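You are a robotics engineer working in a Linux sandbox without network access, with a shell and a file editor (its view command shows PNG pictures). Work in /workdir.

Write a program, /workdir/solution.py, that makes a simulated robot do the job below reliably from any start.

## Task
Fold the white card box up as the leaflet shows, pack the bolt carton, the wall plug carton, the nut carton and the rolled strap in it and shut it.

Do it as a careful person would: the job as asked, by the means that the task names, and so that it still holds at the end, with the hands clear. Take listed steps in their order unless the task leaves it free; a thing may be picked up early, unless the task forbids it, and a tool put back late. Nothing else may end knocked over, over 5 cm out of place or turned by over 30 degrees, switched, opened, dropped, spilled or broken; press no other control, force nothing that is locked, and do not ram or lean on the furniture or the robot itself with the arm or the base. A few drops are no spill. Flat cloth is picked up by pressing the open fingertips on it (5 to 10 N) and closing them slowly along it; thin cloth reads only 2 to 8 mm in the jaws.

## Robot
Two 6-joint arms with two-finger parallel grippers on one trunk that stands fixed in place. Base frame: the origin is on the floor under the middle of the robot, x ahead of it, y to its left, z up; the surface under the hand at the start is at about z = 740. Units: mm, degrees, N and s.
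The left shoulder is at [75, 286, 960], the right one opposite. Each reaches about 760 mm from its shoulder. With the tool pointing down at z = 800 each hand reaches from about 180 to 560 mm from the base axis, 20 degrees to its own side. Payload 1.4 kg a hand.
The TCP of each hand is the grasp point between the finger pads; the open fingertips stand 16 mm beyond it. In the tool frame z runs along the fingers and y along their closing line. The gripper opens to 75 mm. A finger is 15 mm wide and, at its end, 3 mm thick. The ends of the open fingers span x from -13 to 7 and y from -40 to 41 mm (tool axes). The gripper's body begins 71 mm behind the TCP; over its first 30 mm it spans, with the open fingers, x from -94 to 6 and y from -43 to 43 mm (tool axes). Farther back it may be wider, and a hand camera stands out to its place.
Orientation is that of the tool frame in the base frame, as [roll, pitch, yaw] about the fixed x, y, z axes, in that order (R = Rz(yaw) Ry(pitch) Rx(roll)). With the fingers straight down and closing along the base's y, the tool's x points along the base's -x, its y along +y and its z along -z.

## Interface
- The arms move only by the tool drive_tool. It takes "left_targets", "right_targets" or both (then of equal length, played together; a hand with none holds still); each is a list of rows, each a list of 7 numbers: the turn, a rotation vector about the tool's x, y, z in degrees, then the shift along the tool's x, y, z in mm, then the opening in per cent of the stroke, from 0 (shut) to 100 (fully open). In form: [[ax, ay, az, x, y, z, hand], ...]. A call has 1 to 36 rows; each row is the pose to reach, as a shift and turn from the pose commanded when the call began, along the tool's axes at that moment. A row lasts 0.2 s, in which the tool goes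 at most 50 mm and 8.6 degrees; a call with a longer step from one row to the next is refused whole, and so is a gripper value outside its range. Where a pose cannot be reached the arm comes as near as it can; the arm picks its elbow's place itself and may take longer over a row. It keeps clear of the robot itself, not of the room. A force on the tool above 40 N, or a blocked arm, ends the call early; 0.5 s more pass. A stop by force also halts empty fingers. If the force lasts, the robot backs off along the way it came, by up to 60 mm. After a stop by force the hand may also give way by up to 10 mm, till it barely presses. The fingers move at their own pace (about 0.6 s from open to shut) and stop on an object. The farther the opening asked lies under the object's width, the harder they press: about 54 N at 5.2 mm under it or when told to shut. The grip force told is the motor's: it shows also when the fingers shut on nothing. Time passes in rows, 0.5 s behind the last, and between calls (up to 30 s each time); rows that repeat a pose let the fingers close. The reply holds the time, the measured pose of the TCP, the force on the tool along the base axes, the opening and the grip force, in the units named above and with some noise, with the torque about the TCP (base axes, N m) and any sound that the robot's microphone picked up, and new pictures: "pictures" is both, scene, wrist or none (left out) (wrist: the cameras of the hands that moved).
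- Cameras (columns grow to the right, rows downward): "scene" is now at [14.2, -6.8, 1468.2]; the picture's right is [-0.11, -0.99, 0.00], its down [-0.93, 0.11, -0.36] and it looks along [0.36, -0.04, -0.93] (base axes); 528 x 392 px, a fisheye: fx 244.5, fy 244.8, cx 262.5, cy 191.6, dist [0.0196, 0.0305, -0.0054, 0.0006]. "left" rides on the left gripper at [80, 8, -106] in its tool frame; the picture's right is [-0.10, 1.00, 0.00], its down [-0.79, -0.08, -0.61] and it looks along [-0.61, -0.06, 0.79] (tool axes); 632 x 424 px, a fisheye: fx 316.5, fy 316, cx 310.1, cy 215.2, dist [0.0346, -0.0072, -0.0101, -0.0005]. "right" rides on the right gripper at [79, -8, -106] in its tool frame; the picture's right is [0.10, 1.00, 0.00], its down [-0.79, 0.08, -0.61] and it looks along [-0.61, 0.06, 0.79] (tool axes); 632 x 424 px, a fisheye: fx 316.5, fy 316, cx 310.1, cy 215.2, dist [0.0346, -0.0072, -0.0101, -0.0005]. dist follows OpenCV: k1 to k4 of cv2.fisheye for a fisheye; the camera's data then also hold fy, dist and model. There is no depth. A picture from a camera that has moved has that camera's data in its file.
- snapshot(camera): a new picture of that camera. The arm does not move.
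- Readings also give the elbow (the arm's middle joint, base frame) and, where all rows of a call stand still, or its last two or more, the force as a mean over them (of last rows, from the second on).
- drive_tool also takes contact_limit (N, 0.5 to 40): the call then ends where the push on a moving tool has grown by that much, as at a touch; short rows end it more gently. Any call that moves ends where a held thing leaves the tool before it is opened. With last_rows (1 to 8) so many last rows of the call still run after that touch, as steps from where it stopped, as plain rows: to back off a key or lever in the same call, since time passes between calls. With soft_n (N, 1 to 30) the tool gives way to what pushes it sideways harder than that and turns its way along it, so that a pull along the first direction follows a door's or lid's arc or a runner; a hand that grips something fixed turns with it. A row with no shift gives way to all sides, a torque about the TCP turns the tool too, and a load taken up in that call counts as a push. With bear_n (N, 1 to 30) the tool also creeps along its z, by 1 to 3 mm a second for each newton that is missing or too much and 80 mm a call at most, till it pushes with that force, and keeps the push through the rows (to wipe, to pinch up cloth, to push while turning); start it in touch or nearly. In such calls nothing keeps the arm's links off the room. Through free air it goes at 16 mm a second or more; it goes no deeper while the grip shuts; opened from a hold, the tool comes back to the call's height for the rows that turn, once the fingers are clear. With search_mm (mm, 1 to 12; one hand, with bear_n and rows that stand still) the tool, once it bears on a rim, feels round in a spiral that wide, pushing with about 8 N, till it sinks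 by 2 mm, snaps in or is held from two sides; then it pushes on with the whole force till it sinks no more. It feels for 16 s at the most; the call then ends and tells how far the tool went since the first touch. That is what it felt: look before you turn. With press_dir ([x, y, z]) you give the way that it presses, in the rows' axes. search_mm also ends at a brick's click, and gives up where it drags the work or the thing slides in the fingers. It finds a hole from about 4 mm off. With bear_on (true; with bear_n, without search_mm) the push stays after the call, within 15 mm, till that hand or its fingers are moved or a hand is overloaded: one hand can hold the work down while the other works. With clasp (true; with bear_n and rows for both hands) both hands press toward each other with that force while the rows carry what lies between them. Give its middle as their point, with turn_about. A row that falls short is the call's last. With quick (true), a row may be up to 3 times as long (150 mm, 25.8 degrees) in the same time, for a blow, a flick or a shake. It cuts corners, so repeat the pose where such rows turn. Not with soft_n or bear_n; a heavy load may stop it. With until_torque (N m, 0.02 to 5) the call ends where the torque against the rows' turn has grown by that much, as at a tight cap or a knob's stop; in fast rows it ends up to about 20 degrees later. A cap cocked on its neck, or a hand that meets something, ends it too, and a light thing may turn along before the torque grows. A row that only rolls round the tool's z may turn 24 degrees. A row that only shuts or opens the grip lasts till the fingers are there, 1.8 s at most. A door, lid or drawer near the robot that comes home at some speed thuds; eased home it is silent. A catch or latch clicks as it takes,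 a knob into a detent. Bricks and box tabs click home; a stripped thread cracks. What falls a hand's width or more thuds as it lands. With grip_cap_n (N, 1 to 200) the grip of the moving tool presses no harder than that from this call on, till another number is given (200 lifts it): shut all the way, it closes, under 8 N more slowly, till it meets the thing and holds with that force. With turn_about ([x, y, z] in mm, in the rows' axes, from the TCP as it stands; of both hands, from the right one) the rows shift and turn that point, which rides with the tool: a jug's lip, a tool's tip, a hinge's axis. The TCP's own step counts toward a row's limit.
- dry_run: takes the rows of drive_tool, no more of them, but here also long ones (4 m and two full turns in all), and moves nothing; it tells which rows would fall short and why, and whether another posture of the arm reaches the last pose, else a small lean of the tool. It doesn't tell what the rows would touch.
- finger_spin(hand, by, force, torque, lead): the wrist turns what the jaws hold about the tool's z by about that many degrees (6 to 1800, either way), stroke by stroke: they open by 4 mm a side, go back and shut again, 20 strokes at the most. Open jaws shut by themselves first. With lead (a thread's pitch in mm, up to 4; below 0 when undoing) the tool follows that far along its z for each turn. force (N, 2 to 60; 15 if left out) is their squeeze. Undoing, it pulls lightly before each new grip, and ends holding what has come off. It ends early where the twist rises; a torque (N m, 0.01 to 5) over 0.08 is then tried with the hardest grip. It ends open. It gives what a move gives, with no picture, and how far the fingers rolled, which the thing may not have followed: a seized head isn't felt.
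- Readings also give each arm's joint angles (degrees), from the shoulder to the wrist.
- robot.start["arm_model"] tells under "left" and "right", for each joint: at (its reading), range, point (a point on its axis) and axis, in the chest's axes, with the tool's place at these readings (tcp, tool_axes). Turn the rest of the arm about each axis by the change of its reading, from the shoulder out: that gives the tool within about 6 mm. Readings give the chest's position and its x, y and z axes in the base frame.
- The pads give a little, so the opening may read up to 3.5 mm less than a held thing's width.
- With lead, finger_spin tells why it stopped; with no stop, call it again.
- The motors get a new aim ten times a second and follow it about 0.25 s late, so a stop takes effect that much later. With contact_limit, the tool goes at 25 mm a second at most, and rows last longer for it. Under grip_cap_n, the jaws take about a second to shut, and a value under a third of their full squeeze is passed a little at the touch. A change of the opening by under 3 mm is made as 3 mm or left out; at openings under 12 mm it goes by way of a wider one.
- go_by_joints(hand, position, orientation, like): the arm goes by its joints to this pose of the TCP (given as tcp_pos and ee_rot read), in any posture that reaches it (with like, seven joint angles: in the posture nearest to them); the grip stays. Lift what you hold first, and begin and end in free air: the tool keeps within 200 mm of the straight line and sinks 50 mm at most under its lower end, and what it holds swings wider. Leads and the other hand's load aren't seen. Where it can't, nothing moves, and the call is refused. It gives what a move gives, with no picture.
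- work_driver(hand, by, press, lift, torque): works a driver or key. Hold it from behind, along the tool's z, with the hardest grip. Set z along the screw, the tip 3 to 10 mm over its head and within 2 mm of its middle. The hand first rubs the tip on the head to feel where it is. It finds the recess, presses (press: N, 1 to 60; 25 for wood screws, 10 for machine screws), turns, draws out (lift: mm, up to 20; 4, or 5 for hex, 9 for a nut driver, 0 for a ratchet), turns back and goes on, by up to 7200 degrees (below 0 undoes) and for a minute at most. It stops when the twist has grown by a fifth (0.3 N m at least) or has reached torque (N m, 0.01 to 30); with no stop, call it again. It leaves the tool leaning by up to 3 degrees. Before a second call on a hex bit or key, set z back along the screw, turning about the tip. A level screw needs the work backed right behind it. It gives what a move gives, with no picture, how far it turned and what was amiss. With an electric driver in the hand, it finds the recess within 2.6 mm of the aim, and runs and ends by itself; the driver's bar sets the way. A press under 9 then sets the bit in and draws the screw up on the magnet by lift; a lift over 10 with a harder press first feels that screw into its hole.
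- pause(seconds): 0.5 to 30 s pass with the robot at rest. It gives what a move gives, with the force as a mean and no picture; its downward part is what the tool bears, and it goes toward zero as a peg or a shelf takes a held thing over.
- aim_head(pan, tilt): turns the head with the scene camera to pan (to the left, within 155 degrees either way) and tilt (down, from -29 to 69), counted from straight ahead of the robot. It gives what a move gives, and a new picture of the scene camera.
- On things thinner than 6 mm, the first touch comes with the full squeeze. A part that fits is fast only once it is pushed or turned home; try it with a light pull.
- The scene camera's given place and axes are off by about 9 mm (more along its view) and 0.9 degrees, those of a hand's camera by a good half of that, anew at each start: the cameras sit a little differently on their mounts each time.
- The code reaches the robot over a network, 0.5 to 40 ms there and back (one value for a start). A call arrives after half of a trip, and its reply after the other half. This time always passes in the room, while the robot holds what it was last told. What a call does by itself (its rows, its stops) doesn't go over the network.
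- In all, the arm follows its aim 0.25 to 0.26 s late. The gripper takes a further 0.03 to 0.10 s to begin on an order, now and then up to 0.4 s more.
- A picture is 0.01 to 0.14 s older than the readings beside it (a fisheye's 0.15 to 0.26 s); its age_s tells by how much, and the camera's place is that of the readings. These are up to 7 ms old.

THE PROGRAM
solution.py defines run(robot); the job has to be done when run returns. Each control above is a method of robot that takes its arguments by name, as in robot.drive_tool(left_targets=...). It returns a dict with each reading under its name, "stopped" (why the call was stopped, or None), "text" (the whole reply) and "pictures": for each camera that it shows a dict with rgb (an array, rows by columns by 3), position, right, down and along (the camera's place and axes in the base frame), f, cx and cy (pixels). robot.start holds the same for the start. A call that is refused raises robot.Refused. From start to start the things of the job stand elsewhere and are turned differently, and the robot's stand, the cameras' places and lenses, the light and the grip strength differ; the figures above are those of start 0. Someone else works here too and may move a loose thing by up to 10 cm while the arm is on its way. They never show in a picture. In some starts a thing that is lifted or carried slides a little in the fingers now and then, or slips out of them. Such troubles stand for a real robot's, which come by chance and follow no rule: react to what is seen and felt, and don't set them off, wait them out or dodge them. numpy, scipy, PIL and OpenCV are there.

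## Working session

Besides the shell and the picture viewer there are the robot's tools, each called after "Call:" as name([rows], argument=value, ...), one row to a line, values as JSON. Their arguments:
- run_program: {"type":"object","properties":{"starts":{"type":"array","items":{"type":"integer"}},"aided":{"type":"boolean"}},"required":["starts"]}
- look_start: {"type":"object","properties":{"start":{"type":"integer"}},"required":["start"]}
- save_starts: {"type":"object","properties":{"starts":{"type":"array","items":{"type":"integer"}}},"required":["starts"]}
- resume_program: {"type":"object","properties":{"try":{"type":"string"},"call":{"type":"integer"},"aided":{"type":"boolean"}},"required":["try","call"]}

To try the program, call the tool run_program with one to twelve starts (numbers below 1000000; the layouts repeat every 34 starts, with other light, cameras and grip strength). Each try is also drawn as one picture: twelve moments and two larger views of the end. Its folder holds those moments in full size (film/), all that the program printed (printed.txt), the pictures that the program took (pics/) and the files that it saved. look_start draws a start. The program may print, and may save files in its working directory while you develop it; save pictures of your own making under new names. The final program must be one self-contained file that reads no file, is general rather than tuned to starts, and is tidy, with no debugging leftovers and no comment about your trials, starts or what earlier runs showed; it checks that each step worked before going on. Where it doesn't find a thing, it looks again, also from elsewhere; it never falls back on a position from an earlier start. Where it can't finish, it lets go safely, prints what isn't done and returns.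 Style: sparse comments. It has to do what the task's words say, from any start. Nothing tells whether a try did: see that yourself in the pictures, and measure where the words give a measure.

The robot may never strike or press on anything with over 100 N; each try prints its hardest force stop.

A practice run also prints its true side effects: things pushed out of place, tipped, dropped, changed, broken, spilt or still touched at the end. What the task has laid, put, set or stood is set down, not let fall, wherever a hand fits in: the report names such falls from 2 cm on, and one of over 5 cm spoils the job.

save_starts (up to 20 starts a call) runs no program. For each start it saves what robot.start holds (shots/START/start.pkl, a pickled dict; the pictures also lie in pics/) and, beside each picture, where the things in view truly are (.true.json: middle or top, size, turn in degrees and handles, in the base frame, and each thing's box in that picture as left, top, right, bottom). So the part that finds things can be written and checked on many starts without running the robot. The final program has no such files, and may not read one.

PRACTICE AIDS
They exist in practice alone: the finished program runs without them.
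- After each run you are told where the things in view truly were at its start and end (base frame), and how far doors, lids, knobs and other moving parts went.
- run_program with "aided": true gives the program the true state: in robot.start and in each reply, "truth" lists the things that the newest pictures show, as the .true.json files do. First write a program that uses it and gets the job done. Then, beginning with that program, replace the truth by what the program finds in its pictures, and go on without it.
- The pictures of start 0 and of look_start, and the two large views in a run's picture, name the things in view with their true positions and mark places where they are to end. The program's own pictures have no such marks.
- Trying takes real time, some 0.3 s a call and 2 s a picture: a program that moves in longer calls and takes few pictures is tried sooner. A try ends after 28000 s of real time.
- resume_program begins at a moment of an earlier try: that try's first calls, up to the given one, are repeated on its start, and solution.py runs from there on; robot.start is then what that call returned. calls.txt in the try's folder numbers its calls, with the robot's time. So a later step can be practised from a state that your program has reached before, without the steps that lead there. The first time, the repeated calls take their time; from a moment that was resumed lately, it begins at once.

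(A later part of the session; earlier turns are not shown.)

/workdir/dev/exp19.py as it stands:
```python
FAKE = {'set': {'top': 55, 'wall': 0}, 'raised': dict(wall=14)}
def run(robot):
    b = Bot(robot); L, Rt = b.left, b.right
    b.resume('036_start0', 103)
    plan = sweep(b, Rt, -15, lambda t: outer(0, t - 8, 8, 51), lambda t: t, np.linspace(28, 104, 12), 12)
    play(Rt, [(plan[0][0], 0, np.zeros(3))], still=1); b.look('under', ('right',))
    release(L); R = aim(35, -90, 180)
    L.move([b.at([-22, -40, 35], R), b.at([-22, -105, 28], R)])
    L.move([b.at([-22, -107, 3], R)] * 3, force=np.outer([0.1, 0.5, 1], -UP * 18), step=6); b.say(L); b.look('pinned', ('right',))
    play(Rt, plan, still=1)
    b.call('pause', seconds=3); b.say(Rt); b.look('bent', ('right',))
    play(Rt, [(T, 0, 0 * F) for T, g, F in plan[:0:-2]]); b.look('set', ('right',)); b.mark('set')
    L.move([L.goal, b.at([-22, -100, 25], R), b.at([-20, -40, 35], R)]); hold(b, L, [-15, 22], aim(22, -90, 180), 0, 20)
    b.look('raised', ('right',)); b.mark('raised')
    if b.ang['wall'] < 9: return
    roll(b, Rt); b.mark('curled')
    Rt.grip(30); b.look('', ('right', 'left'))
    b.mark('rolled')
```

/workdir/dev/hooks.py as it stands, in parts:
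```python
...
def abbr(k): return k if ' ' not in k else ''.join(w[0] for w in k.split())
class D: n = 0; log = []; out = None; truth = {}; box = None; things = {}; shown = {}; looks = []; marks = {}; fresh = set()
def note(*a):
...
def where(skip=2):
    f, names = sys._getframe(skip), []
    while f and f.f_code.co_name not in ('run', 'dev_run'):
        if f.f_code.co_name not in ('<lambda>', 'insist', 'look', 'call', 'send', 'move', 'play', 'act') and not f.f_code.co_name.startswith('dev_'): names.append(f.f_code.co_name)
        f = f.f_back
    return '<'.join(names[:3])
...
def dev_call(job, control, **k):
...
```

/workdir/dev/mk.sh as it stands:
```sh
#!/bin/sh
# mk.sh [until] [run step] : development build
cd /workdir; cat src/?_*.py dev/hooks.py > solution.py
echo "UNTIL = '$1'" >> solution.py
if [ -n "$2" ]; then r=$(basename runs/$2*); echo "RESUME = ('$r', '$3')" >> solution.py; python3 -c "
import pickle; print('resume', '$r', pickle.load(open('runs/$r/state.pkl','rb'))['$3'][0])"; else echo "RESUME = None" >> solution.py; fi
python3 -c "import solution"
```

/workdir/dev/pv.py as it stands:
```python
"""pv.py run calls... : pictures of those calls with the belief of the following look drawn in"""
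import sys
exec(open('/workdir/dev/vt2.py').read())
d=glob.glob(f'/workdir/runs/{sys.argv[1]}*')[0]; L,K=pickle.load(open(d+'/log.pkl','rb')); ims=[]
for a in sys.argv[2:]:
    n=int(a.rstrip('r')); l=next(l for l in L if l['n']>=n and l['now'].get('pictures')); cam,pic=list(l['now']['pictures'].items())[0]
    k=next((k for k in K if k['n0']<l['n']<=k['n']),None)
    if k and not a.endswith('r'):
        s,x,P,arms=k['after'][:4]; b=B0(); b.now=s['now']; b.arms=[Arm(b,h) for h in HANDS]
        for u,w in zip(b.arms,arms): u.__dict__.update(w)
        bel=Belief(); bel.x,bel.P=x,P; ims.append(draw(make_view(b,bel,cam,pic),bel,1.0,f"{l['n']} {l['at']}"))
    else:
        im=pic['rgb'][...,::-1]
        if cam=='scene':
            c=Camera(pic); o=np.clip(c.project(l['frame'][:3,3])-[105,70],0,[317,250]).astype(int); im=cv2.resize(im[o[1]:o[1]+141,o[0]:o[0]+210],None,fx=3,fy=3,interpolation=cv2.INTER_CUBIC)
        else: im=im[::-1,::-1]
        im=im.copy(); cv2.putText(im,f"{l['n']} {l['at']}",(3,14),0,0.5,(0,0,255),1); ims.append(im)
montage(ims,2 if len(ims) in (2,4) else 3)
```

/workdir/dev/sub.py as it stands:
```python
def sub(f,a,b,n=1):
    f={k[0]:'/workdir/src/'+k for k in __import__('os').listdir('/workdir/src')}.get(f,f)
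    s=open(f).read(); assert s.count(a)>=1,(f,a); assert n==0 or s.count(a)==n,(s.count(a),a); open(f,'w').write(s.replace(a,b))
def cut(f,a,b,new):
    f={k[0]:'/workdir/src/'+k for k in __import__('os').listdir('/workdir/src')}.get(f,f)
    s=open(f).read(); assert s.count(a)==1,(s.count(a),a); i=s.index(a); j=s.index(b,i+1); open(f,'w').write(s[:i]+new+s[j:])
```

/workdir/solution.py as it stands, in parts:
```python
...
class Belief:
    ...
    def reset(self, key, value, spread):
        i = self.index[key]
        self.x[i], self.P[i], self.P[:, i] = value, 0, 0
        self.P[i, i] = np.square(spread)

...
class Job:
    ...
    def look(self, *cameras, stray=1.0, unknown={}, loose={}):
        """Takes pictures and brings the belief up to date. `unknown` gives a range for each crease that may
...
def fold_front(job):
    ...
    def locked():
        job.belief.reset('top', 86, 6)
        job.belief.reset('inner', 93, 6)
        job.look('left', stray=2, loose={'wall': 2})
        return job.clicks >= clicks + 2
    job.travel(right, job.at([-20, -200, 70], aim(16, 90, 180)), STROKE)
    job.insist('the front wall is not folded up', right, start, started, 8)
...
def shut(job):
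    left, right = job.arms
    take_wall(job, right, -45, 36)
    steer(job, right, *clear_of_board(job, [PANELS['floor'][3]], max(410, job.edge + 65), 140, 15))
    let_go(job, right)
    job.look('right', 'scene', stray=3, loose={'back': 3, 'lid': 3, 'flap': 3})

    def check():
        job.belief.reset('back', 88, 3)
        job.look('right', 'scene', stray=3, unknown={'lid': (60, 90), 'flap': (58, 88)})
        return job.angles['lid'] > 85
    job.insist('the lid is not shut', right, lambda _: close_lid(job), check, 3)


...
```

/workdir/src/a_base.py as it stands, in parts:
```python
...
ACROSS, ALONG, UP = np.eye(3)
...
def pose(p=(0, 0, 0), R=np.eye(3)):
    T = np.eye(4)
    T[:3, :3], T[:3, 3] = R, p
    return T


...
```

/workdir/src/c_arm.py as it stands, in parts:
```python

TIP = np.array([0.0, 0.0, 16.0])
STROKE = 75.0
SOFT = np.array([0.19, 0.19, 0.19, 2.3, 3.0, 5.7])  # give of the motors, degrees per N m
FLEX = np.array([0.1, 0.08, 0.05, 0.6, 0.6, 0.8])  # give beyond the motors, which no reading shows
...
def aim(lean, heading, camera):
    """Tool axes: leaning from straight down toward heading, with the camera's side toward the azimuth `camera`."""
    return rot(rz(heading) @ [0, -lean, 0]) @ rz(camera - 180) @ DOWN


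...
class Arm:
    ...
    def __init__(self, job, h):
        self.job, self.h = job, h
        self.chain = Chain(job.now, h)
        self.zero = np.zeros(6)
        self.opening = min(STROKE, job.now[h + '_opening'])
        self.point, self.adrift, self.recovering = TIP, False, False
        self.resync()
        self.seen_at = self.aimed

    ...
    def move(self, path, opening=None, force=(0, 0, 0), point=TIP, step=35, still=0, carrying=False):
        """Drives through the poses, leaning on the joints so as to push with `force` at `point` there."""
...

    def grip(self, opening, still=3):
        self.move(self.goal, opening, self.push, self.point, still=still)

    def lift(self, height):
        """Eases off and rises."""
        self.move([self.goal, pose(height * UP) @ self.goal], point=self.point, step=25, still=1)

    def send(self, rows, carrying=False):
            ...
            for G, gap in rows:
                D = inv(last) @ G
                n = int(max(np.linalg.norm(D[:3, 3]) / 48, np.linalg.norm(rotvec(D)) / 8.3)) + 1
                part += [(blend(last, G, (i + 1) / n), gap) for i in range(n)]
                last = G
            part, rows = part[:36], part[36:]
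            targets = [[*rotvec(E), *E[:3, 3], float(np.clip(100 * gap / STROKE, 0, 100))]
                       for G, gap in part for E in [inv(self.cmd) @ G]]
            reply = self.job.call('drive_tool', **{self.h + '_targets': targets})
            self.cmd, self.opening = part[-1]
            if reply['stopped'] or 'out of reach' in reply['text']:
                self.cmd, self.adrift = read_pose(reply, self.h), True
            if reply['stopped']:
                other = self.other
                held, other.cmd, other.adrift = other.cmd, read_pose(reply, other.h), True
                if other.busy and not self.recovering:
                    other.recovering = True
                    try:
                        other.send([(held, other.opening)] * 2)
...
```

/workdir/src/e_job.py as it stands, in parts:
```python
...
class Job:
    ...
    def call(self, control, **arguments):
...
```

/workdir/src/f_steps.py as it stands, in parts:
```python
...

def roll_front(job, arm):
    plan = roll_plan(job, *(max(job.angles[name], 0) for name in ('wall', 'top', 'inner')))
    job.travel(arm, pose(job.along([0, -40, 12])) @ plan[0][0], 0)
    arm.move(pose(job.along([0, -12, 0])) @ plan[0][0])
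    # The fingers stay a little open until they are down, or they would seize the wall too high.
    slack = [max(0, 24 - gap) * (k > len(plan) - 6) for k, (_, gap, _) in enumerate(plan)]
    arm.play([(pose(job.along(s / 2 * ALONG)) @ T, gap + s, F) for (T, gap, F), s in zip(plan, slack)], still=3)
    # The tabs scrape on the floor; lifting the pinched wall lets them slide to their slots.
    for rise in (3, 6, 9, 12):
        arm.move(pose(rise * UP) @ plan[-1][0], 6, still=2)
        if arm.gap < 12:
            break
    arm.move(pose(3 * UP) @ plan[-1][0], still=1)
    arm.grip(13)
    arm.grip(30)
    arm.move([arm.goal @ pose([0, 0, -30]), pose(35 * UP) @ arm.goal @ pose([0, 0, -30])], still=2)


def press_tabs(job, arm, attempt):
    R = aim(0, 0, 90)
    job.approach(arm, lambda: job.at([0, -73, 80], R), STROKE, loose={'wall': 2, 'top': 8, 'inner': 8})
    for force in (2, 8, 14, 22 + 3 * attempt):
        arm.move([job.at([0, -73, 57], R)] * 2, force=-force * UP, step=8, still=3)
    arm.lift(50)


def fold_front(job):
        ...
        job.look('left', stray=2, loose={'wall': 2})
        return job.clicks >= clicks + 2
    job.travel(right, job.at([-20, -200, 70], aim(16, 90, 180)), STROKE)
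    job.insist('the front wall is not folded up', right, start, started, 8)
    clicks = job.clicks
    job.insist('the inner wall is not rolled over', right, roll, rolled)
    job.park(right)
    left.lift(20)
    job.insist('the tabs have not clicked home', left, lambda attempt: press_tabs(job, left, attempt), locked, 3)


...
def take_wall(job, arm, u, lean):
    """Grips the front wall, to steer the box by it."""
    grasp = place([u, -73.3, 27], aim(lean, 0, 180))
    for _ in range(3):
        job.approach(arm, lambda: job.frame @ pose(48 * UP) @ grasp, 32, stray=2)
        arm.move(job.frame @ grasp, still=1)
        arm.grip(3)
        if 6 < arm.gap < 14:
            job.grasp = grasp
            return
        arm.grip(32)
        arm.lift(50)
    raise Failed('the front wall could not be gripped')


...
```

```bash
cd /workdir && cut -c1-240 dev/exp20.py | head -14; cut -c1-240 dev/exp19.py | tail -12; grep -h "wall\|top\|\[8\|\[9" runs/044_start0/printed.txt | tail -8 | cut -c1-160
```

```text
def run(robot):
    b = Bot(robot); L, Rt = b.left, b.right
    b.resume('044_start0', 165)
    Rt.move([Rt.goal @ pose([0, 0, -70]), b.at([-40, -400, 130], aim(10, 90, 180))])
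    release(L); R = aim(0, 0, 90)
    travel(b, L, b.at([0, -73, 75], R), 75); b.look('', ('left',))
    for f in (2, 8, 14, 22):
        L.move([b.at([0, -73, 57], R)] * 2, force=-UP * f, step=8, still=3); b.say(L); b.look('', ('left',)); print([b.ang[k] for k in ('wall', 'top', 'inner')])
    release(L); b.call('pause', seconds=3); b.look('', ('left',)); print([b.ang[k] for k in ('wall', 'top', 'inner')])
    b.mark('rolled')
    release(L); R = aim(35, -90, 180)
    L.move([b.at([-22, -40, 35], R), b.at([-22, -105, 28], R)])
    L.move([b.at([-22, -107, 3], R)] * 3, force=np.outer([0.1, 0.5, 1], -UP * 18), step=6); b.say(L); b.look('pinned', ('right',))
    play(Rt, plan, still=1)
    b.call('pause', seconds=3); b.say(Rt); b.look('bent', ('right',))
    play(Rt, [(T, 0, 0 * F) for T, g, F in plan[:0:-2]]); b.look('set', ('right',)); b.mark('set')
    L.move([L.goal, b.at([-22, -100, 25], R), b.at([-20, -40, 35], R)]); hold(b, L, [-15, 22], aim(22, -90, 180), 0, 20)
    b.look('raised', ('right',)); b.mark('raised')
    if b.ang['wall'] < 9: return
    roll(b, Rt); b.mark('curled')
    Rt.grip(30); b.look('', ('right', 'left'))
    b.mark('rolled')
  [156] look  398 246 741 -1 0 top=71
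[89.9, 71.0, 109.1]
[89.9, 71.0, 109.1]
[89.9, 71.1, 109.1]
  [162] look  398 246 741 -1 0 inner=105 top=74
[89.7, 74.0, 105.0]
[89.7, 75.0, 104.0]
```

```bash
cd /workdir && python3 - <<'E'
exec(open('/workdir/dev/sub.py').read())
sub('c',"        self.point, self.adrift, self.recovering = TIP, False, False\n","        self.point, self.adrift, self.recovering, self.settings = TIP, False, False, {}\n")
sub('c',"""    def grip(self, opening, still=3):
""","""    def grip(self, opening, still=3, squeeze=None):
        if squeeze:
            self.settings['grip_cap_n'] = squeeze
""")
sub('c',"""            reply = self.job.call('drive_tool', **{self.h + '_targets': targets})
            self.cmd, self.opening = part[-1]
""","""            reply = self.job.call('drive_tool', **{self.h + '_targets': targets}, **self.settings)
            (self.cmd, self.opening), self.settings = part[-1], {}
""")
sub('c',"TIP = np.array([0.0, 0.0, 16.0])\nSTROKE = 75.0\n","TIP = np.array([0.0, 0.0, 16.0])\nSTROKE, FULL_SQUEEZE = 75.0, 200\n")
sub('f',"""    arm.move(pose(3 * UP) @ plan[-1][0], still=1)
    arm.grip(13)
    arm.grip(30)
""","""    seat_tabs(arm, 7)
""")
sub('f',"""def roll_front(job, arm):""",'''def seat_tabs(arm, squeeze):
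    """Slides lightly pinching fingers down the double wall, which draws the tabs into their slots."""
    try:
        arm.grip(3, 5, squeeze)
        arm.move(pose(-11 * UP) @ arm.goal, force=-squeeze * UP, step=2, still=3)
        arm.move(pose(2 * UP) @ arm.goal)
    finally:
        arm.grip(30, 4, FULL_SQUEEZE)


def roll_front(job, arm):''')
sub('f',"""def press_tabs(job, arm, attempt):
    R = aim(0, 0, 90)
""","""def press_tabs(job, arm, attempt):
    if attempt:
        take_wall(job, arm, (0, -45, 45)[attempt % 3], 0)
        seat_tabs(arm, 5 + 2 * attempt)
        arm.lift(60)
    R = aim(0, 0, 90)
""")
sub('f',"(2, 8, 14, 22 + 3 * attempt)","(2, 8, 14, 22)")
sub('f',"locked, 3)","locked)")
sub('f',"if 6 < arm.gap < 14:","if 6 < arm.gap < 17:")
E
sh dev/mk.sh "" 056 fold_front
```

```text
resume 056_start0 142
```

Call:
resume_program(try="056_start0", call=142, aided=true)

```text
start 0: the program ran to its end; ended at 837 s after 257 calls; force stops 0; side effects: none; picture: runs/058_start0/film.png
truly, at the start (base frame, mm): white card box middle [452.0, 74.0, 741.0], turned -4.0 degrees; bolt carton middle [624.0, -226.0, 763.0], turned -79.0 degrees; white card box inside top [453.0, 76.0, 743.0], turned -4.0 degrees; wall plug carton middle [557.0, -260.0, 763.0], turned -79.0 degrees; nut carton middle [476.0, -225.0, 763.0], turned -79.0 degrees; rolled strap middle [431.0, -311.0, 763.0], turned -79.0 degrees; white card box left side middle [325.0, 84.0, 741.0], turned to 0.0 degrees (shut 90.0, open 0.0); white card box left front ear middle [318.0, -19.0, 741.0], turned to -0.0 degrees (shut 90.0, open 0.0); white card box left back ear middle [332.0, 186.0, 741.0], turned to 0.0 degrees (shut 90.0, open 0.0); wax tin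 middle [420.0, -415.0, 761.0], turned -90.0 degrees; white card box inner wall middle [441.0, -88.0, 741.0], turned to -0.0 degrees (shut 90.0, open 0.0); fittings board middle [522.0, -247.0, 746.0], turned -79.0 degrees; white card box wall top middle [443.0, -58.0, 741.0], turned to -0.0 degrees (shut 90.0, open 0.0); white card box front wall middle [445.0, -29.0, 741.0], turned to -0.0 degrees (shut 90.0, open 0.0); wax pad middle [380.0, -488.0, 750.0], turned -90.0 degrees; white card box back wall middle [460.0, 178.0, 741.0], turned to -0.0 degrees (shut 90.0, open 0.0)
truly, at the end (base frame, mm): white card box middle [384.0, 244.0, 741.0], turned 19.0 degrees; bolt carton middle [365.0, 205.0, 754.0], turned 20.0 degrees; white card box inside top [384.0, 246.0, 743.0], turned 19.0 degrees; wall plug carton middle [318.0, 253.0, 754.0], turned -161.0 degrees; nut carton middle [396.0, 276.0, 754.0], turned 20.0 degrees; rolled strap middle [452.0, 235.0, 754.0], turned -30.0 degrees; wax pad middle [380.0, -488.0, 750.0], turned -90.0 degrees; white card box lid middle [354.0, 330.0, 853.0], turned to 52.7 degrees (shut 90.0, open 0.0); wax tin lid middle [420.0, -560.0, 746.0], turned -90.0 degrees; white card box lid flap middle [366.0, 295.0, 934.0], turned to 41.2 degrees (shut 90.0, open 0.0); wax tin middle [420.0, -415.0, 761.0], turned -90.0 degrees; white card box left lid wing middle [267.0, 277.0, 851.0], turned to 84.3 degrees (shut 90.0, open 0.0); white card box right lid wing middle [454.0, 343.0, 851.0], turned to 85.4 degrees (shut 90.0, open 0.0); white card box back wall middle [353.0, 332.0, 763.0], turned to 52.2 degrees (shut 90.0, open 0.0); white card box left back ear middle [291.0, 290.0, 768.0], turned to 88.0 degrees (shut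 90.0, open 0.0); white card box right back ear middle [428.0, 338.0, 768.0], turned to 87.8 degrees (shut 90.0, open 0.0)
truly, parts that move: white card box left side turns from 90 (shut) to 0 (open) degrees: 0 at the start, 0 to 90 on the way, 89 at the end; white card box left front ear turns from 90 (shut) to 0 (open) degrees: -0 at the start, -0 to 90.7 on the way, 89.6 at the end; white card box left back ear turns from 90 (shut) to 0 (open) degrees: 0 at the start, 0 to 112.4 on the way, 88 at the end; white card box inner wall turns from 90 (shut) to 0 (open) degrees: -0 at the start, -0 to 110.3 on the way, 93.2 at the end; white card box wall top turns from 90 (shut) to 0 (open) degrees: -0 at the start, -0 to 97 on the way, 86 at the end; white card box front wall turns from 90 (shut) to 0 (open) degrees: -0 at the start, -1.1 to 90.5 on the way, 89.5 at the end; white card box back wall turns from 90 (shut) to 0 (open) degrees: -0 at the start, -1.3 to 91.3 on the way, 52.2 at the end; white card box right front ear turns from 90 (shut) to 0 (open) degrees: 88 at the start, 87.9 to 90.1 on the way, 89.6 at the end
FAILED in shut Failed('the lid is not shut')
```

```bash
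cd /workdir && cut -c1-190 runs/058_start0/notes.txt | tail -n +6 | head -70
```

```text
[165] approach<hold<pin_floor l q 56 0.82 [388 247   0   0] err [-4.4  2.3 -0.  -0. ]
[173]   !! seat_tabs<roll_front<roll heard: click, click
[178] rolled<fold_front r q 30 0.49 [388 249   0   0] err [-4.1  5.3  0.  -0. ] wall=87(90) top=74(80)* inner=106(99)* ns=89(89) fs=88(89)
[182] approach<press_tabs<fold_front l q 36 0.75 [388 248   0   0] err [-4.2  4.2  0.2 -0. ] wall=90(90) top=80(80) inner=99(99)
[188] locked<fold_front l q 37 0.79 [387 249   0   0] err [-5.2  4.8  0.  -0. ] top=87(90) inner=92(90)
[188] == fold_back clock 394.5
[190] approach<take_wall<fold_back l q 28 0.51 [387 245   0   0] err [-5.5  0.8 -0.2 -0. ]
[196] fold_back l q 36 0.74 [423 194   0   0] err [-3.4 -1.5  0.2  0. ]
[199] approach<take_wall<fold_back r q 48 0.69 [424 195   0   0] err [-2.1  0.1  0.2  0. ]
[212] check<fold_back slr q 58 0.78 [422 195  -1  -1] err [-5.   1.  -0.7 -0.7] back=39
[213] == fold_wings clock 454.7
[217] fold_wings sr q 45 0.69 [406 213  59  19] err [-2.1  2.6 -0.1 -0.1]
[220] approach<fold_wing<fold_wings l q 25 0.81 [405 213  59  19] err [-3.1  2.6 -0.1 -0.2] top=84(89) inner=95(92)
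[229] check<fold_wings ls q 56 0.64 [402 214  59  20] err [-2.1  4.3 -0.   0.3] top=81(89)* inner=98(92) back=42 lid=-5(-2) nw=86(84)
[231] approach<fold_wing<fold_wings l q 27 0.71 [402 214  59  20] err [-2.8  4.3  0.1  0.3] top=80(88)* inner=99(92)*
[240] check<fold_wings ls q 89 0.77 [401 214  60  21] err [-2.2  3.2  0.8 -0.4] top=79(88)* inner=100(92)* fw=82(85)
[242] == fold_flap clock 531.3
[245] fold_flap sr q 56 0.74 [420 212  29  -1] err [-2.1  4.4  0.  -1.8] top=79(88)* inner=100(92)* back=39(39) lid=-1(-1)
[247] approach<bend_flap<fold_flap l q 33 0.63 [419 213  29   0] err [-3.3  4.6 -0.3 -1.4] top=79(88)* inner=100(92)*
[259] check<fold_flap ls q 80 0.77 [417 212  29   0] err [-3.   2.7  0.7 -0.4] top=79(88)* inner=100(92)* back=33(32) lid=23(23) flap=58(57)
[260] == pack clock 576.8
[265] pack rs q 85 0.72 [354  86  38   0] err [-3.3  3.   0.5  0. ] top=79(88)* inner=99(92)*
[266] search_item<pack spot bolt carton scene [ 620. -218.  752.] ('err', array([-4.4,  8.4,  0.1]), 2, 'tilt', 0)
[267] search_item<pack spot wall plug carton scene [ 555. -248.  752.] ('err', array([-1.8, 11.6,  0.1]), 5, 'tilt', 0)
[268] search_item<pack spot nut carton scene False False
[270] search_item<pack spot nut carton scene [ 476. -218.  752.] ('err', array([0.1, 7.4, 0.1]), 0, 'tilt', 0)
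[271] search_item<pack spot rolled strap scene [ 433. -304.  752.] ('err', array([1.7, 6.6, 0.1]), 79, 'tilt', 0)
[273] hover<carry<pack spot rolled strap right [ 436. -310.  752.] ('err', array([4.5, 0.6, 0.1]), 79, 'tilt', 0)
[278] carry<pack r q 30 0.58 [354  85  37   0] err [-2.7  2.  -0.1  0. ] top=79(88)* inner=99(92)*
[282] check<pack spot rolled strap right [414.  96. 743.] ('err', array([-5.7,  1.9, -0.3]), 13, 'tilt', 0)
[284] hover<carry<pack spot nut carton right [ 478. -220.  752.] ('err', array([2.1, 5.4, 0.1]), 0, 'tilt', 0)
[289] carry<pack r q 34 0.60 [355  83  37   0] err [-3.2  1.2 -0.1  0. ] top=81(88)* inner=98(92)*
[293] check<pack spot nut carton right [351. 114. 743.] ('err', array([-7.8,  0.4, -0.3]), -1, 'tilt', 0)
[295] hover<carry<pack spot wall plug carton right [ 561. -258.  752.] ('err', array([4.2, 2.4, 0.1]), 0, 'tilt', 0)
[300] carry<pack r q 49 0.60 [354  83  37   0] err [-3.5  1.3 -0.1  0. ] top=82(88) inner=97(92)
[304] check<pack spot wall plug carton right [292.  72. 743.] ('err', array([-2.9,  1.1, -0.2]), 2, 'tilt', 0)
[306] hover<pull<carry spot bolt carton right [ 624. -218.  752.] ('err', array([-0.4,  8. ,  0.1]), 2, 'tilt', 0)
[306]   LOW elbow/gap/limit/plate/block pull<carry<pack right [ 72.7 509.9  30.8  66.    1.2] [ 2.2 55.8 75.2 28.9 87.4 86.3]
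[307]   LOW elbow/gap/limit/plate/block pull<carry<pack right [ 75.5 509.9  32.8  66.   -1.8] [ -0.8  31.7 118.9  11.5  86.4  81.5]
[312] pull<carry<pack spot bolt carton right [ 504. -243.  752.] ('err', array([2.4, 4. , 0.1]), 2, 'tilt', 0)
[313] check<pack spot bolt carton right [ 504. -243.  752.] ('err', array([2.4, 4. , 0.1]), 2, 'tilt', 0)
[315] hover<carry<pack spot bolt carton right [ 504. -242.  752.] ('err', array([2.4, 4.8, 0.1]), 2, 'tilt', 0)
[318]   !! carry<pack stopped in row 5 (right hand): the held thing left the tool; the commanded pose is now the measured one
[321] check<pack spot bolt carton right [ 504. -246.  752.] ('err', array([-1.4,  2.8,  0.1]), 0, 'tilt', 0)
[324] hover<carry<pack spot bolt carton right [ 508. -245.  752.] ('err', array([2.6, 4. , 0.1]), 0, 'tilt', 0)
[329] carry<pack r q 48 0.69 [356  83  37   0] err [-2.2  1.4 -0.   0. ] top=82(88) inner=97(92)
[333] check<pack spot bolt carton right [345.  42. 743.] ('err', array([-3.9,  1.8, -0.2]), 1, 'tilt', 0)
[333] == shut clock 703.4
[335] approach<take_wall<shut r q 50 0.65 [358  85  37   0] err [-0.2  2.7  0.2  0. ] top=82(88) inner=97(92)
[342] shut rs q 64 0.61 [406 140  17   0] err [-3.5  3.   0.7 -0. ] top=82(87) inner=97(92) flap=62(57)
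[352] close_lid<shut rs q 28 0.51 [405 144  17   0] err [-2.7  2.6  0.7 -0. ] top=81(87) back=90(90) lid=61(61) flap=58(57)
[361] check<shut rs q 20 0.36 [409 138  17   0] err [-1.3  4.2  1.1 -0. ] top=81(87) inner=98(92) back=86(59)* lid=59(44)* flap=84(67)*
[370] close_lid<shut rs q 1 0.02 [409 138  17   0] err [-2.3  8.2 -0.9 -0. ] top=81(87) inner=98(93) back=89(91) lid=62(81)* flap=84(63)* nbe=89(111)* fbe=88(111)*
[379] check<shut rs q 36 0.90 [398 193  19   0] err [-3.8  6.1  0.8 -0. ] top=81(86) inner=98(93) back=92(86)* lid=63(70)* flap=53(48)
[388] close_lid<shut rs q -10 -0.17 [398 193  19   0] err [-1.8  8.1 -1.2 -0. ] top=81(86) inner=98(93) back=89(91) lid=66(86)* flap=53(33)* nbe=89(97)* fbe=88(97)*
[397] check<shut rs q 27 0.42 [387 233  20   0] err [  3.  -11.1  -0.4  -0. ] top=81(86) inner=98(93) back=93(87)* lid=76(83)* flap=81(41)*
[397] FAILED Failed('the lid is not shut') 
```

```bash
cd /workdir && python3 dev/lg.py 058 342 361 lr back,lid,flap,nw,fw | cut -c1-200; python3 dev/pv.py 058 341 351 352 360 361 369
```

```text
342 snaps view<shut scene back=32 flap=57
343 drive travel<close_lid<shut l: at[-9 401 164] err[-0 -0 -3] F[-1 1 -0] gap 36.0 r: at[-1 -100 32] err[-1 -1 -4] F[0 -0 1] gap 0.0
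344 drive close_lid<shut l: at[-9 401 164] err[-0 -0 -3] F[1 -1 0] gap 36.0 r: at[0 -78 36] err[0 1 -0] F[-2 -2 1] gap 0.0
345 drive travel<close_lid<shut l: at[-2 215 58] err[-2 0 -2] F[-1 -1 1] gap 62.0 r: at[1 -79 35] err[1 0 -1] F[-1 -2 1] gap 0.0
346 go_by anchor<travel<close_lid l: at[-2 214 58] err[-2 -0 -2] F[0 -0 0] gap 62.0 r: at[1 -79 35] err[1 0 -1] F[-2 -2 2] gap 0.0
347 drive close_lid<shut l: at[-3 131 82] err[-3 1 -1] F[2 1 -1] gap 62.0 r: at[1 -79 35] err[1 0 -1] F[-1 -2 1] gap 0.0
348 drive close_lid<shut l: at[-3 130 83] err[-3 0 -1] F[1 0 -2] gap 62.0 r: at[0 -78 35] err[0 1 -1] F[1 -2 -0] gap 0.0
349 drive close_lid<shut l: at[-4 62 52] err[-4 3 -2] F[-1 5 7] gap 62.4 r: at[-0 -78 35] err[-0 1 -1] F[0 -2 -0] gap 0.0
350 drive close_lid<shut l: at[-4 62 51] err[-4 2 -3] F[-1 4 5] gap 62.4 r: at[2 -125 122] err[2 -1 1] F[-1 1 -2] gap 0.0
351 snaps view<close_lid<shut right back=90 lid=61 flap=57 nw=87 fw=87
352 snaps view<close_lid<shut scene back=90 lid=61 flap=57 nw=87 fw=87
353 drive close_lid<shut l: at[-5 58 51] err[-4 2 -3] F[-1 2 5] gap 62.4 r: at[-6 -86 128] err[1 2 2] F[-1 -0 1] gap 0.0
354 drive close_lid<shut l: at[-5 59 49] err[-4 3 -5] F[-3 4 4] gap 62.2 r: at[-7 -61 63] err[-6 5 -1] F[-0 -2 0] gap 0.0
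355 drive close_lid<shut l: at[-6 57 47] err[-5 1 2] F[0 7 13] gap 63.2 r: at[-6 -62 61] err[-6 4 -2] F[-2 -4 1] gap 0.0
356 drive close_lid<shut l: at[-5 57 45] err[-4 1 -0] F[-1 3 8] gap 62.6 r: at[-0 -93 69] err[-0 -2 -2] F[3 1 -2] gap 0.0
357 drive close_lid<shut l: at[-4 56 43] err[-3 0 -2] F[1 0 4] gap 62.2 r: at[-3 -54 46] err[-3 -10 -13] F[1 -2 3] gap 0.0
358 drive close_lid<shut l: at[1 103 83] err[2 -0 1] F[-0 0 -1] gap 62.0 r: at[-3 -54 46] err[-3 -10 -14] F[0 -2 3] gap 0.0
359 drive lift<close_lid<shut l: at[0 103 84] err[1 -0 3] F[-1 -0 -0] gap 62.0 r: at[2 -44 152] err[2 -0 2] F[-0 0 -1] gap 0.0
360 snaps view<check<shut right lid=44 back=59 flap=67 fw=85 nw=84
361 snaps view<check<shut scene lid=44 back=59 flap=67 fw=85 nw=84
```

View /workdir/pics/m.png

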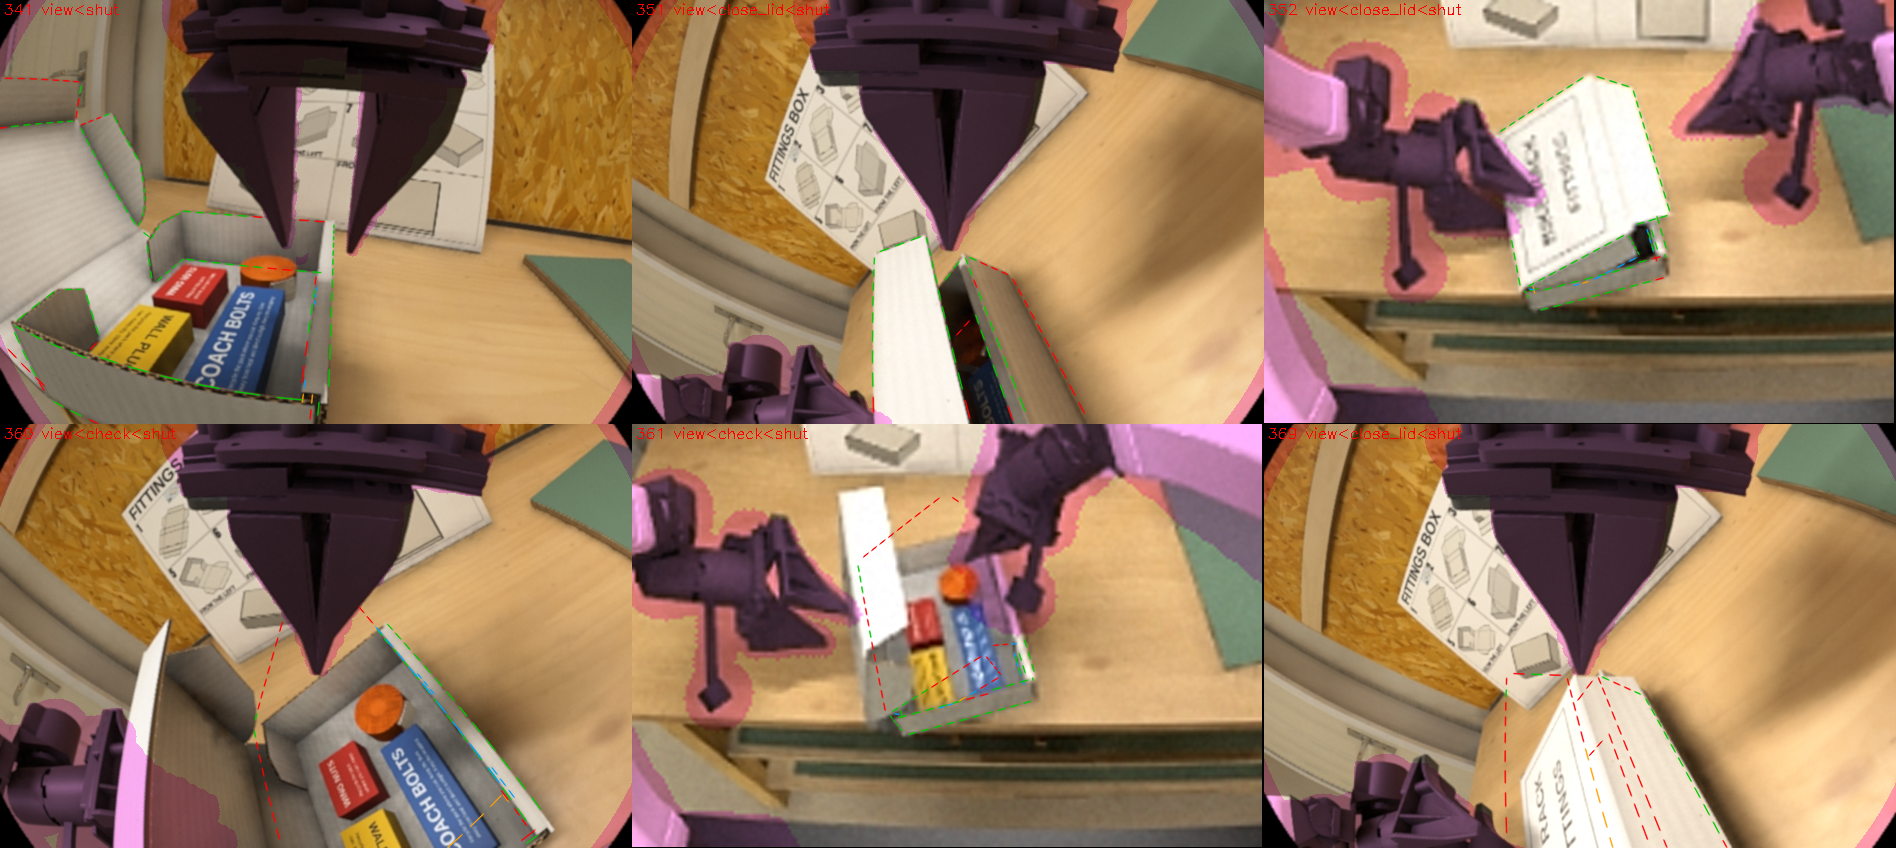

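```bash
cd /workdir && cut -c1-250 dev/exp23.py | head -40;  grep "look\|F " runs/054_start0/printed.txt | tail -32 | cut -c1-150
```

```text
FAKE = {'lid': dict(lid=60)}
def run(robot):
    b = Bot(robot); L, Rt = b.left, b.right
    b.resume('051_start0', 289)
    b.things = pickle.load(open('/workdir/dev/layouts.pkl', 'rb'))[0]
    pack(b, Rt, 'nut carton'); b.mark('nut')
    pack(b, Rt, 'bolt carton'); b.mark('packed')
    G = wall_grip(b, Rt, -45, 36); slide(b, Rt, G, pose([410, 140, 740], rz(15)), 1); Rt.grip(24); Rt.move(pose(50 * UP) @ Rt.goal, still=1); b.look('placed', ('scene', 'right')); b.mark('placed')
    shut(b, L, Rt); b.mark('end')
  [302] r pulled at [ -93.3 -363.7   37.4] want [-102.2 -360.2   37.2] F [5.3 0.7 7.8] op 23.6 gap 509
  [305] look pulled 397 111 741 37 0 
  [308] r bolt carton at [ -99.3 -363.4   14.7] want [ -99.7 -364.3   20. ] F [-3.5 -0.4  0.9] op 35.8 gap 509
  [311] look over 397 111 741 37 0 
  [312] r set at [-28.4 -25.1   7.1] want [-25. -26.  11.] F [-0.5  0.1  1.7] op 35.8 gap 313
  [315] look packed 397 111 741 37 0 
  [318] r grip at [-45.6 -73.8  22.5] want [-45.  -73.3  27. ] F [0.5 1.1 4.4] op 9.0 gap 347
  [323] look placed 404 144 741 17 0 
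  [329] look half 402 150 741 16 0 lid=34 back=63
  [332] look back 402 150 741 17 0 lid=38 back=90 nbe=92 fbe=92
  [335] look lid 405 145 741 18 0 lid=58 nbe=100 fbe=100 nw=87 fw=87
  [335] l  at [-4.5 41.5 76.3] want [-0.6 39.9 78.2] F [-2.6  3.7  6.6] op 62.4 gap 125
  [335] r  at [  5.7 -81.9  35.3] want [ -2.6 -79.6  36. ] F [ 1.8 -7.5  2.3] op 0.0 gap 125
  [337] look free 405 144 741 18 0 nbe=99 fbe=99
  [337] l  at [-4.2 42.2 76.2] want [-0.2 40.8 78.2] F [-2.4  2.9  6.8] op 62.4 gap 164
  [339] look near 405 144 741 18 0 
  [341] look flap 405 144 741 18 0 flap=73 nbe=90 fbe=90
  [341] r  at [ -1.7 -66.7 113.6] want [ -0.  -68.7 115.7] F [ 0.6 -3.1  2.6] op 0.0 gap 109
  [341] l  at [-4.1 41.9 75.9] want [-0.2 40.8 78.2] F [-1.9  2.2  5.6] op 62.4 gap 109
  [343] look flap 405 144 741 18 0 flap=111 back=85 lid=71
  [343] r  at [ -1.9 -57.7  89.3] want [ -0.  -58.8  92.4] F [ 1.8 -6.1  2.4] op 0.0 gap 96
  [343] l  at [-4.3 43.5 72.2] want [-0.2 40.8 78.2] F [-2.8  3.7  3.7] op 62.0 gap 96
  [345] look flap 405 144 741 18 0 
  [345] r  at [ -3.6 -60.4  66.5] want [ -0.  -66.   63.6] F [ 0.4 -1.6  0.7] op 0.0 gap 98
  [345] l  at [-4.2 43.4 72.2] want [-0.2 40.8 78.2] F [-1.9  3.1  3.2] op 62.2 gap 98
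  [347] look follow 405 144 741 18 0 lid=75
  [349] look let go 405 144 741 18 0 flap=93 lid=78
  [351] look pressed 405 143 741 18 0 back=88 flap=85 lid=95
  [351] r  at [ -3.1 -40.2  53. ] want [  0.3 -42.5  57.5] F [-2.4 -3.3 12.3] op 0.0 gap 78
  [353] look left off 405 143 741 18 0 
  [356] look right off 405 143 741 18 0 
  [360] look later 405 143 741 18 0 
```

```bash
cd /workdir && python3 - <<'E'
exec(open('/workdir/dev/sub.py').read())
sub('dev/hooks.py',"    return r\ndef dev_look","""    if WATCH and control == 'drive_tool' and where().split('<')[0] == WATCH.split(':')[0]:
        for c in WATCH.split(':')[1:]: dev_call(job, 'snapshot', camera=c)
    return r
def dev_look""")
sub('dev/hooks.py',"class D:","WATCH = ''\nclass D:")
sub('dev/mk.sh',"python3 -c \"import solution\"","echo \"WATCH = '$4'\" >> solution.py; python3 -c \"import solution\"")
sub('f',"""        job.belief.reset('top', 86, 6)
        job.belief.reset('inner', 93, 6)
        job.look('left', stray=2, loose={'wall': 2})
        return job.clicks >= clicks + 2
""","""        home = job.clicks >= clicks + 2
        for name, angle in (('wall', 89.5), ('top', 88), ('inner', 91.5)) * home:
            job.belief.reset(name, angle, 0.5)
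        job.look('left', stray=2)
        return home
""")
E
sh dev/mk.sh "" 058 shut close_lid:scene:right; sed -i 's/lambda _: close_lid(job), check, 3)/lambda _: close_lid(job), check, 1)/' solution.py; grep -n "def shut" -A32 dev/lib5.py | cut -c1-260
```

```text
resume 058_start0 333
46:def shut(b, A, B, gap=62):
47-    F = b.B; Rb = F[:3, :3]; P = np.array([0, -gap / 2, 16.]); v = Rb[:, 1]
48-    def panels(back, lid, flap=56): return unfold(F, dict(back=back, lid=lid, flap=flap))
49-    def rear(back, lid, s):
50-        poses = panels(back, lid); n, d = poses['lid'][:3, 2], poses['lid'][:3, 1]
51-        return touching(poses, 'lid', [0, 129.9 + s, 0], Rb @ aim(52, -90, 180), gap, P), gap, 110 / (s + 50 * (back < 88)) * (n - 0.4 * d)
52-    stop = F @ place([0, -79, 36], aim(56, 60, 150))
53-    travel(b, B, pose(-20 * v) @ stop, 0); B.move(stop, force=1.5 * v, step=10, still=1)
54-    b0, l0 = b.ang['back'], b.ang['lid']
55-    plan = [rear(*x) for x in np.r_[np.linspace((b0, l0, 70), (90, l0 + 10, 52), 14), np.linspace((90, l0 + 13, 51), (90, 58, 43), 8)]]
56-    travel(b, A, pose(30 * v) @ plan[0][0], gap); A.move(plan[0][0], point=P)
57-    play(A, plan[:7], point=P); b.look('half', (B.h,)); B.move(stop, force=3.5 * v)
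58-    play(A, plan[7:14], point=P, still=1); b.look('back', (B.h,))
59-    play(A, plan[14:], point=P, still=2); b.look('lid', (B.h, A.h)); b.say(A); b.say(B); b.mark('lid low')
60-    B.move([stop, pose(-45 * v) @ stop], step=10, still=1); b.look('free', (B.h,)); b.say(A)
61-    def front(lam, th, f, r=28):
62-        poses = panels(90, 90 - lam, th); T = touching(poses, 'flap', [0, 273 + r, 0], Rb @ aim(46, 60, 150))
63-        return T, 0, f * unit(apply(F, [0, 76.6, 55]) - apply(T, TIP))
64-    lam, th = 90 - b.ang['lid'], b.ang['flap']; F = b.B
65-    plan = [front(*x) for x in ((lam, th, 0), (lam, th + 6, 3), (lam, th + 16, 5), (lam, 85, 7), (lam, 98, 7), (27, 112, 7), (23, 112, 7), (19, 110, 7), (15, 108, 7))]
66-    T0 = plan[0][0]; B.move([pose(-45 * v + 85 * UP) @ stop, T0 @ pose([0, 0, -20])]); b.look('near', (B.h,))
67-    for i, j in ((0, 3), (3, 6), (6, 9)):
68-        play(B, plan[i:j], still=1); b.look('flap', (B.h,)); b.say(B); b.say(A)
69-    A.move(pose(-9 * UP) @ A.goal, force=A.push - 2 * UP, point=P, still=1); b.look('follow', (B.h,))
70-    B.move([B.goal, pose(-25 * v + 8 * UP) @ B.goal], step=8, still=1); b.look('let go', (B.h,)); b.mark('tucked')
71-    R = Rb @ aim(36, 60, 150)
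72-    path = [touching(panels(90, lid), 'lid', [0, 250, 0], R) for lid in (66, 76, 83, 90, 90)]
73-    B.move([pose(55 * UP) @ B.goal] + path, force=np.outer([0, 0, 2, 5, 6, 12], -UP), step=14, still=2); b.look('pressed', (B.h,)); b.say(B)
74-    A.move([A.goal, A.goal @ pose([0, 0, -50])], point=P); b.look('left off', (A.h,))
75-    B.move([B.goal, pose(60 * UP) @ B.goal], step=12, still=1); b.look('right off', (A.h, B.h,))
76-    b.call('pause', seconds=20); b.look('later', (A.h, B.h, 'scene'))
```

Call:
resume_program(try="058_start0", call=333, aided=true)

```text
start 0: the program ran to its end; ended at 768 s after 52 calls; force stops 0; side effects: none; picture: runs/059_start0/film.png
truly, at the start (base frame, mm): white card box middle [452.0, 74.0, 741.0], turned -4.0 degrees; bolt carton middle [624.0, -226.0, 763.0], turned -79.0 degrees; white card box inside top [453.0, 76.0, 743.0], turned -4.0 degrees; wall plug carton middle [557.0, -260.0, 763.0], turned -79.0 degrees; nut carton middle [476.0, -225.0, 763.0], turned -79.0 degrees; rolled strap middle [431.0, -311.0, 763.0], turned -79.0 degrees; white card box left side middle [325.0, 84.0, 741.0], turned to 0.0 degrees (shut 90.0, open 0.0); white card box left front ear middle [318.0, -19.0, 741.0], turned to -0.0 degrees (shut 90.0, open 0.0); white card box left back ear middle [332.0, 186.0, 741.0], turned to 0.0 degrees (shut 90.0, open 0.0); wax tin middle [420.0, -415.0, 761.0], turned -90.0 degrees; white card box inner wall middle [441.0, -88.0, 741.0], turned to -0.0 degrees (shut 90.0, open 0.0); fittings board middle [522.0, -247.0, 746.0], turned -79.0 degrees; white card box wall top middle [443.0, -58.0, 741.0], turned to -0.0 degrees (shut 90.0, open 0.0); white card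 box front wall middle [445.0, -29.0, 741.0], turned to -0.0 degrees (shut 90.0, open 0.0); wax pad middle [380.0, -488.0, 750.0], turned -90.0 degrees; white card box back wall middle [460.0, 178.0, 741.0], turned to -0.0 degrees (shut 90.0, open 0.0)
truly, at the end (base frame, mm): white card box middle [407.0, 138.0, 741.0], turned 17.0 degrees; bolt carton middle [381.0, 101.0, 754.0], turned 19.0 degrees; white card box inside top [407.0, 140.0, 743.0], turned 17.0 degrees; nut carton middle [416.0, 170.0, 754.0], turned 17.0 degrees; rolled strap middle [470.0, 129.0, 754.0], turned -32.0 degrees; wax pad middle [380.0, -488.0, 750.0], turned -90.0 degrees; wax tin lid middle [420.0, -560.0, 746.0], turned -90.0 degrees; wax tin middle [420.0, -415.0, 761.0], turned -90.0 degrees; white card box back wall middle [385.0, 212.0, 768.0], turned to 89.1 degrees (shut 90.0, open 0.0); white card box left back ear middle [317.0, 187.0, 768.0], turned to 90.7 degrees (shut 90.0, open 0.0); white card box right back ear middle [456.0, 229.0, 768.0], turned to 90.7 degrees (shut 90.0, open 0.0); duster middle [620.0, -496.0, 762.0], its own corners [[696.0, -574.0, 741.0], [727.0, -462.0, 743.0], [573.0, -438.0, 741.0], [548.0, -629.0, 741.0]], 28% lying open; fittings board middle [522.0, -247.0, 746.0], turned -79.0 degrees; white card box lid middle [406.0, 144.0, 792.0], turned to 93.2 degrees (shut 90.0, open 0.0); white card box left lid wing middle [313.0, 113.0, 771.0], turned to 88.0 degrees (shut 90.0, open 0.0); white card box right lid wing middle [500.0, 169.0, 771.0], turned to 88.0 degrees (shut 90.0, open 0.0)
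truly, parts that move: white card box left side turns from 90 (shut) to 0 (open) degrees: 0 at the start, 0 to 90 on the way, 89.6 at the end; white card box left front ear turns from 90 (shut) to 0 (open) degrees: -0 at the start, -0 to 90.6 on the way, 89.6 at the end; white card box left back ear turns from 90 (shut) to 0 (open) degrees: 0 at the start, 0 to 90.8 on the way, 90.7 at the end; white card box inner wall turns from 90 (shut) to 0 (open) degrees: -0 at the start, -0 to 110.3 on the way, 92.1 at the end; white card box wall top turns from 90 (shut) to 0 (open) degrees: -0 at the start, -0 to 97 on the way, 87.1 at the end; white card box front wall turns from 90 (shut) to 0 (open) degrees: -0 at the start, -1.1 to 90.5 on the way, 89.5 at the end; white card box back wall turns from 90 (shut) to 0 (open) degrees: -0 at the start, -1.3 to 90.5 on the way, 89.1 at the end; white card box right front ear turns from 90 (shut) to 0 (open) degrees: 88 at the start, 87.9 to 90.6 on the way, 89.6 at the end
all steps done
```

```bash
cd /workdir && python3 dev/lg.py 059 350 385 lr back,lid,flap | grep -v "snaps.*scene" | cut -c1-180 | tail -24
```

```text
351 snaps close_lid<shut right lid=30 back=60
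352 drive close_lid<shut l: at[-2 130 82] err[-2 1 -1] F[1 1 -1] gap 62.0 r: at[0 -79 34] err[0 0 -2] F[0 -3 0] gap 0.0
354 snaps close_lid<shut right lid=30 back=60
355 drive close_lid<shut l: at[-4 62 51] err[-4 2 -3] F[-1 5 6] gap 62.4 r: at[-0 -78 34] err[-0 1 -2] F[-0 -3 1] gap 0.0
357 snaps close_lid<shut right back=90 lid=61 flap=57
358 drive close_lid<shut l: at[-4 62 51] err[-4 2 -3] F[-2 4 4] gap 62.4 r: at[2 -125 123] err[2 -1 2] F[1 1 -3] gap 0.0
360 snaps close_lid<shut right back=90 lid=61 flap=57
361 snaps view<close_lid<shut right back=90 lid=61 flap=57
363 drive close_lid<shut l: at[-5 58 51] err[-4 2 -3] F[-1 2 4] gap 62.4 r: at[-4 -84 130] err[3 3 5] F[-1 0 0] gap 0.0
365 snaps close_lid<shut right back=90 flap=57 lid=61
366 drive close_lid<shut l: at[-4 60 48] err[-3 3 -5] F[-0 3 2] gap 62.2 r: at[-7 -60 63] err[-6 6 -0] F[-1 -3 2] gap 0.0
368 snaps close_lid<shut right flap=110 back=86 lid=71
369 drive close_lid<shut l: at[-5 59 44] err[-4 2 -0] F[1 6 10] gap 62.8 r: at[-6 -61 64] err[-5 5 0] F[-1 -3 1] gap 0.0
371 snaps close_lid<shut right flap=110 back=86 lid=75
372 drive close_lid<shut l: at[-4 59 43] err[-4 2 -2] F[0 3 6] gap 62.4 r: at[1 -92 70] err[1 -1 -1] F[3 1 -2] gap 0.0
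374 snaps close_lid<shut right back=86 flap=93 lid=78
375 drive close_lid<shut l: at[-3 60 38] err[-2 3 -6] F[0 -0 2] gap 62.0 r: at[-4 -45 54] err[-4 -1 -6] F[-0 1 4] gap 0.0
377 snaps close_lid<shut right back=89 flap=87 lid=93
378 drive close_lid<shut l: at[6 103 82] err[7 -1 1] F[-0 -1 -2] gap 62.0 r: at[-4 -45 52] err[-4 -1 -7] F[-0 -0 4] gap 0.0
380 snaps close_lid<shut right flap=87 lid=93 back=89
381 drive lift<close_lid<shut l: at[2 104 84] err[2 -0 3] F[2 1 -2] gap 62.0 r: at[2 -43 152] err[2 1 3] F[-0 -0 -2] gap 0.0
382 snaps view<check<shut right back=89 lid=93 flap=87
```

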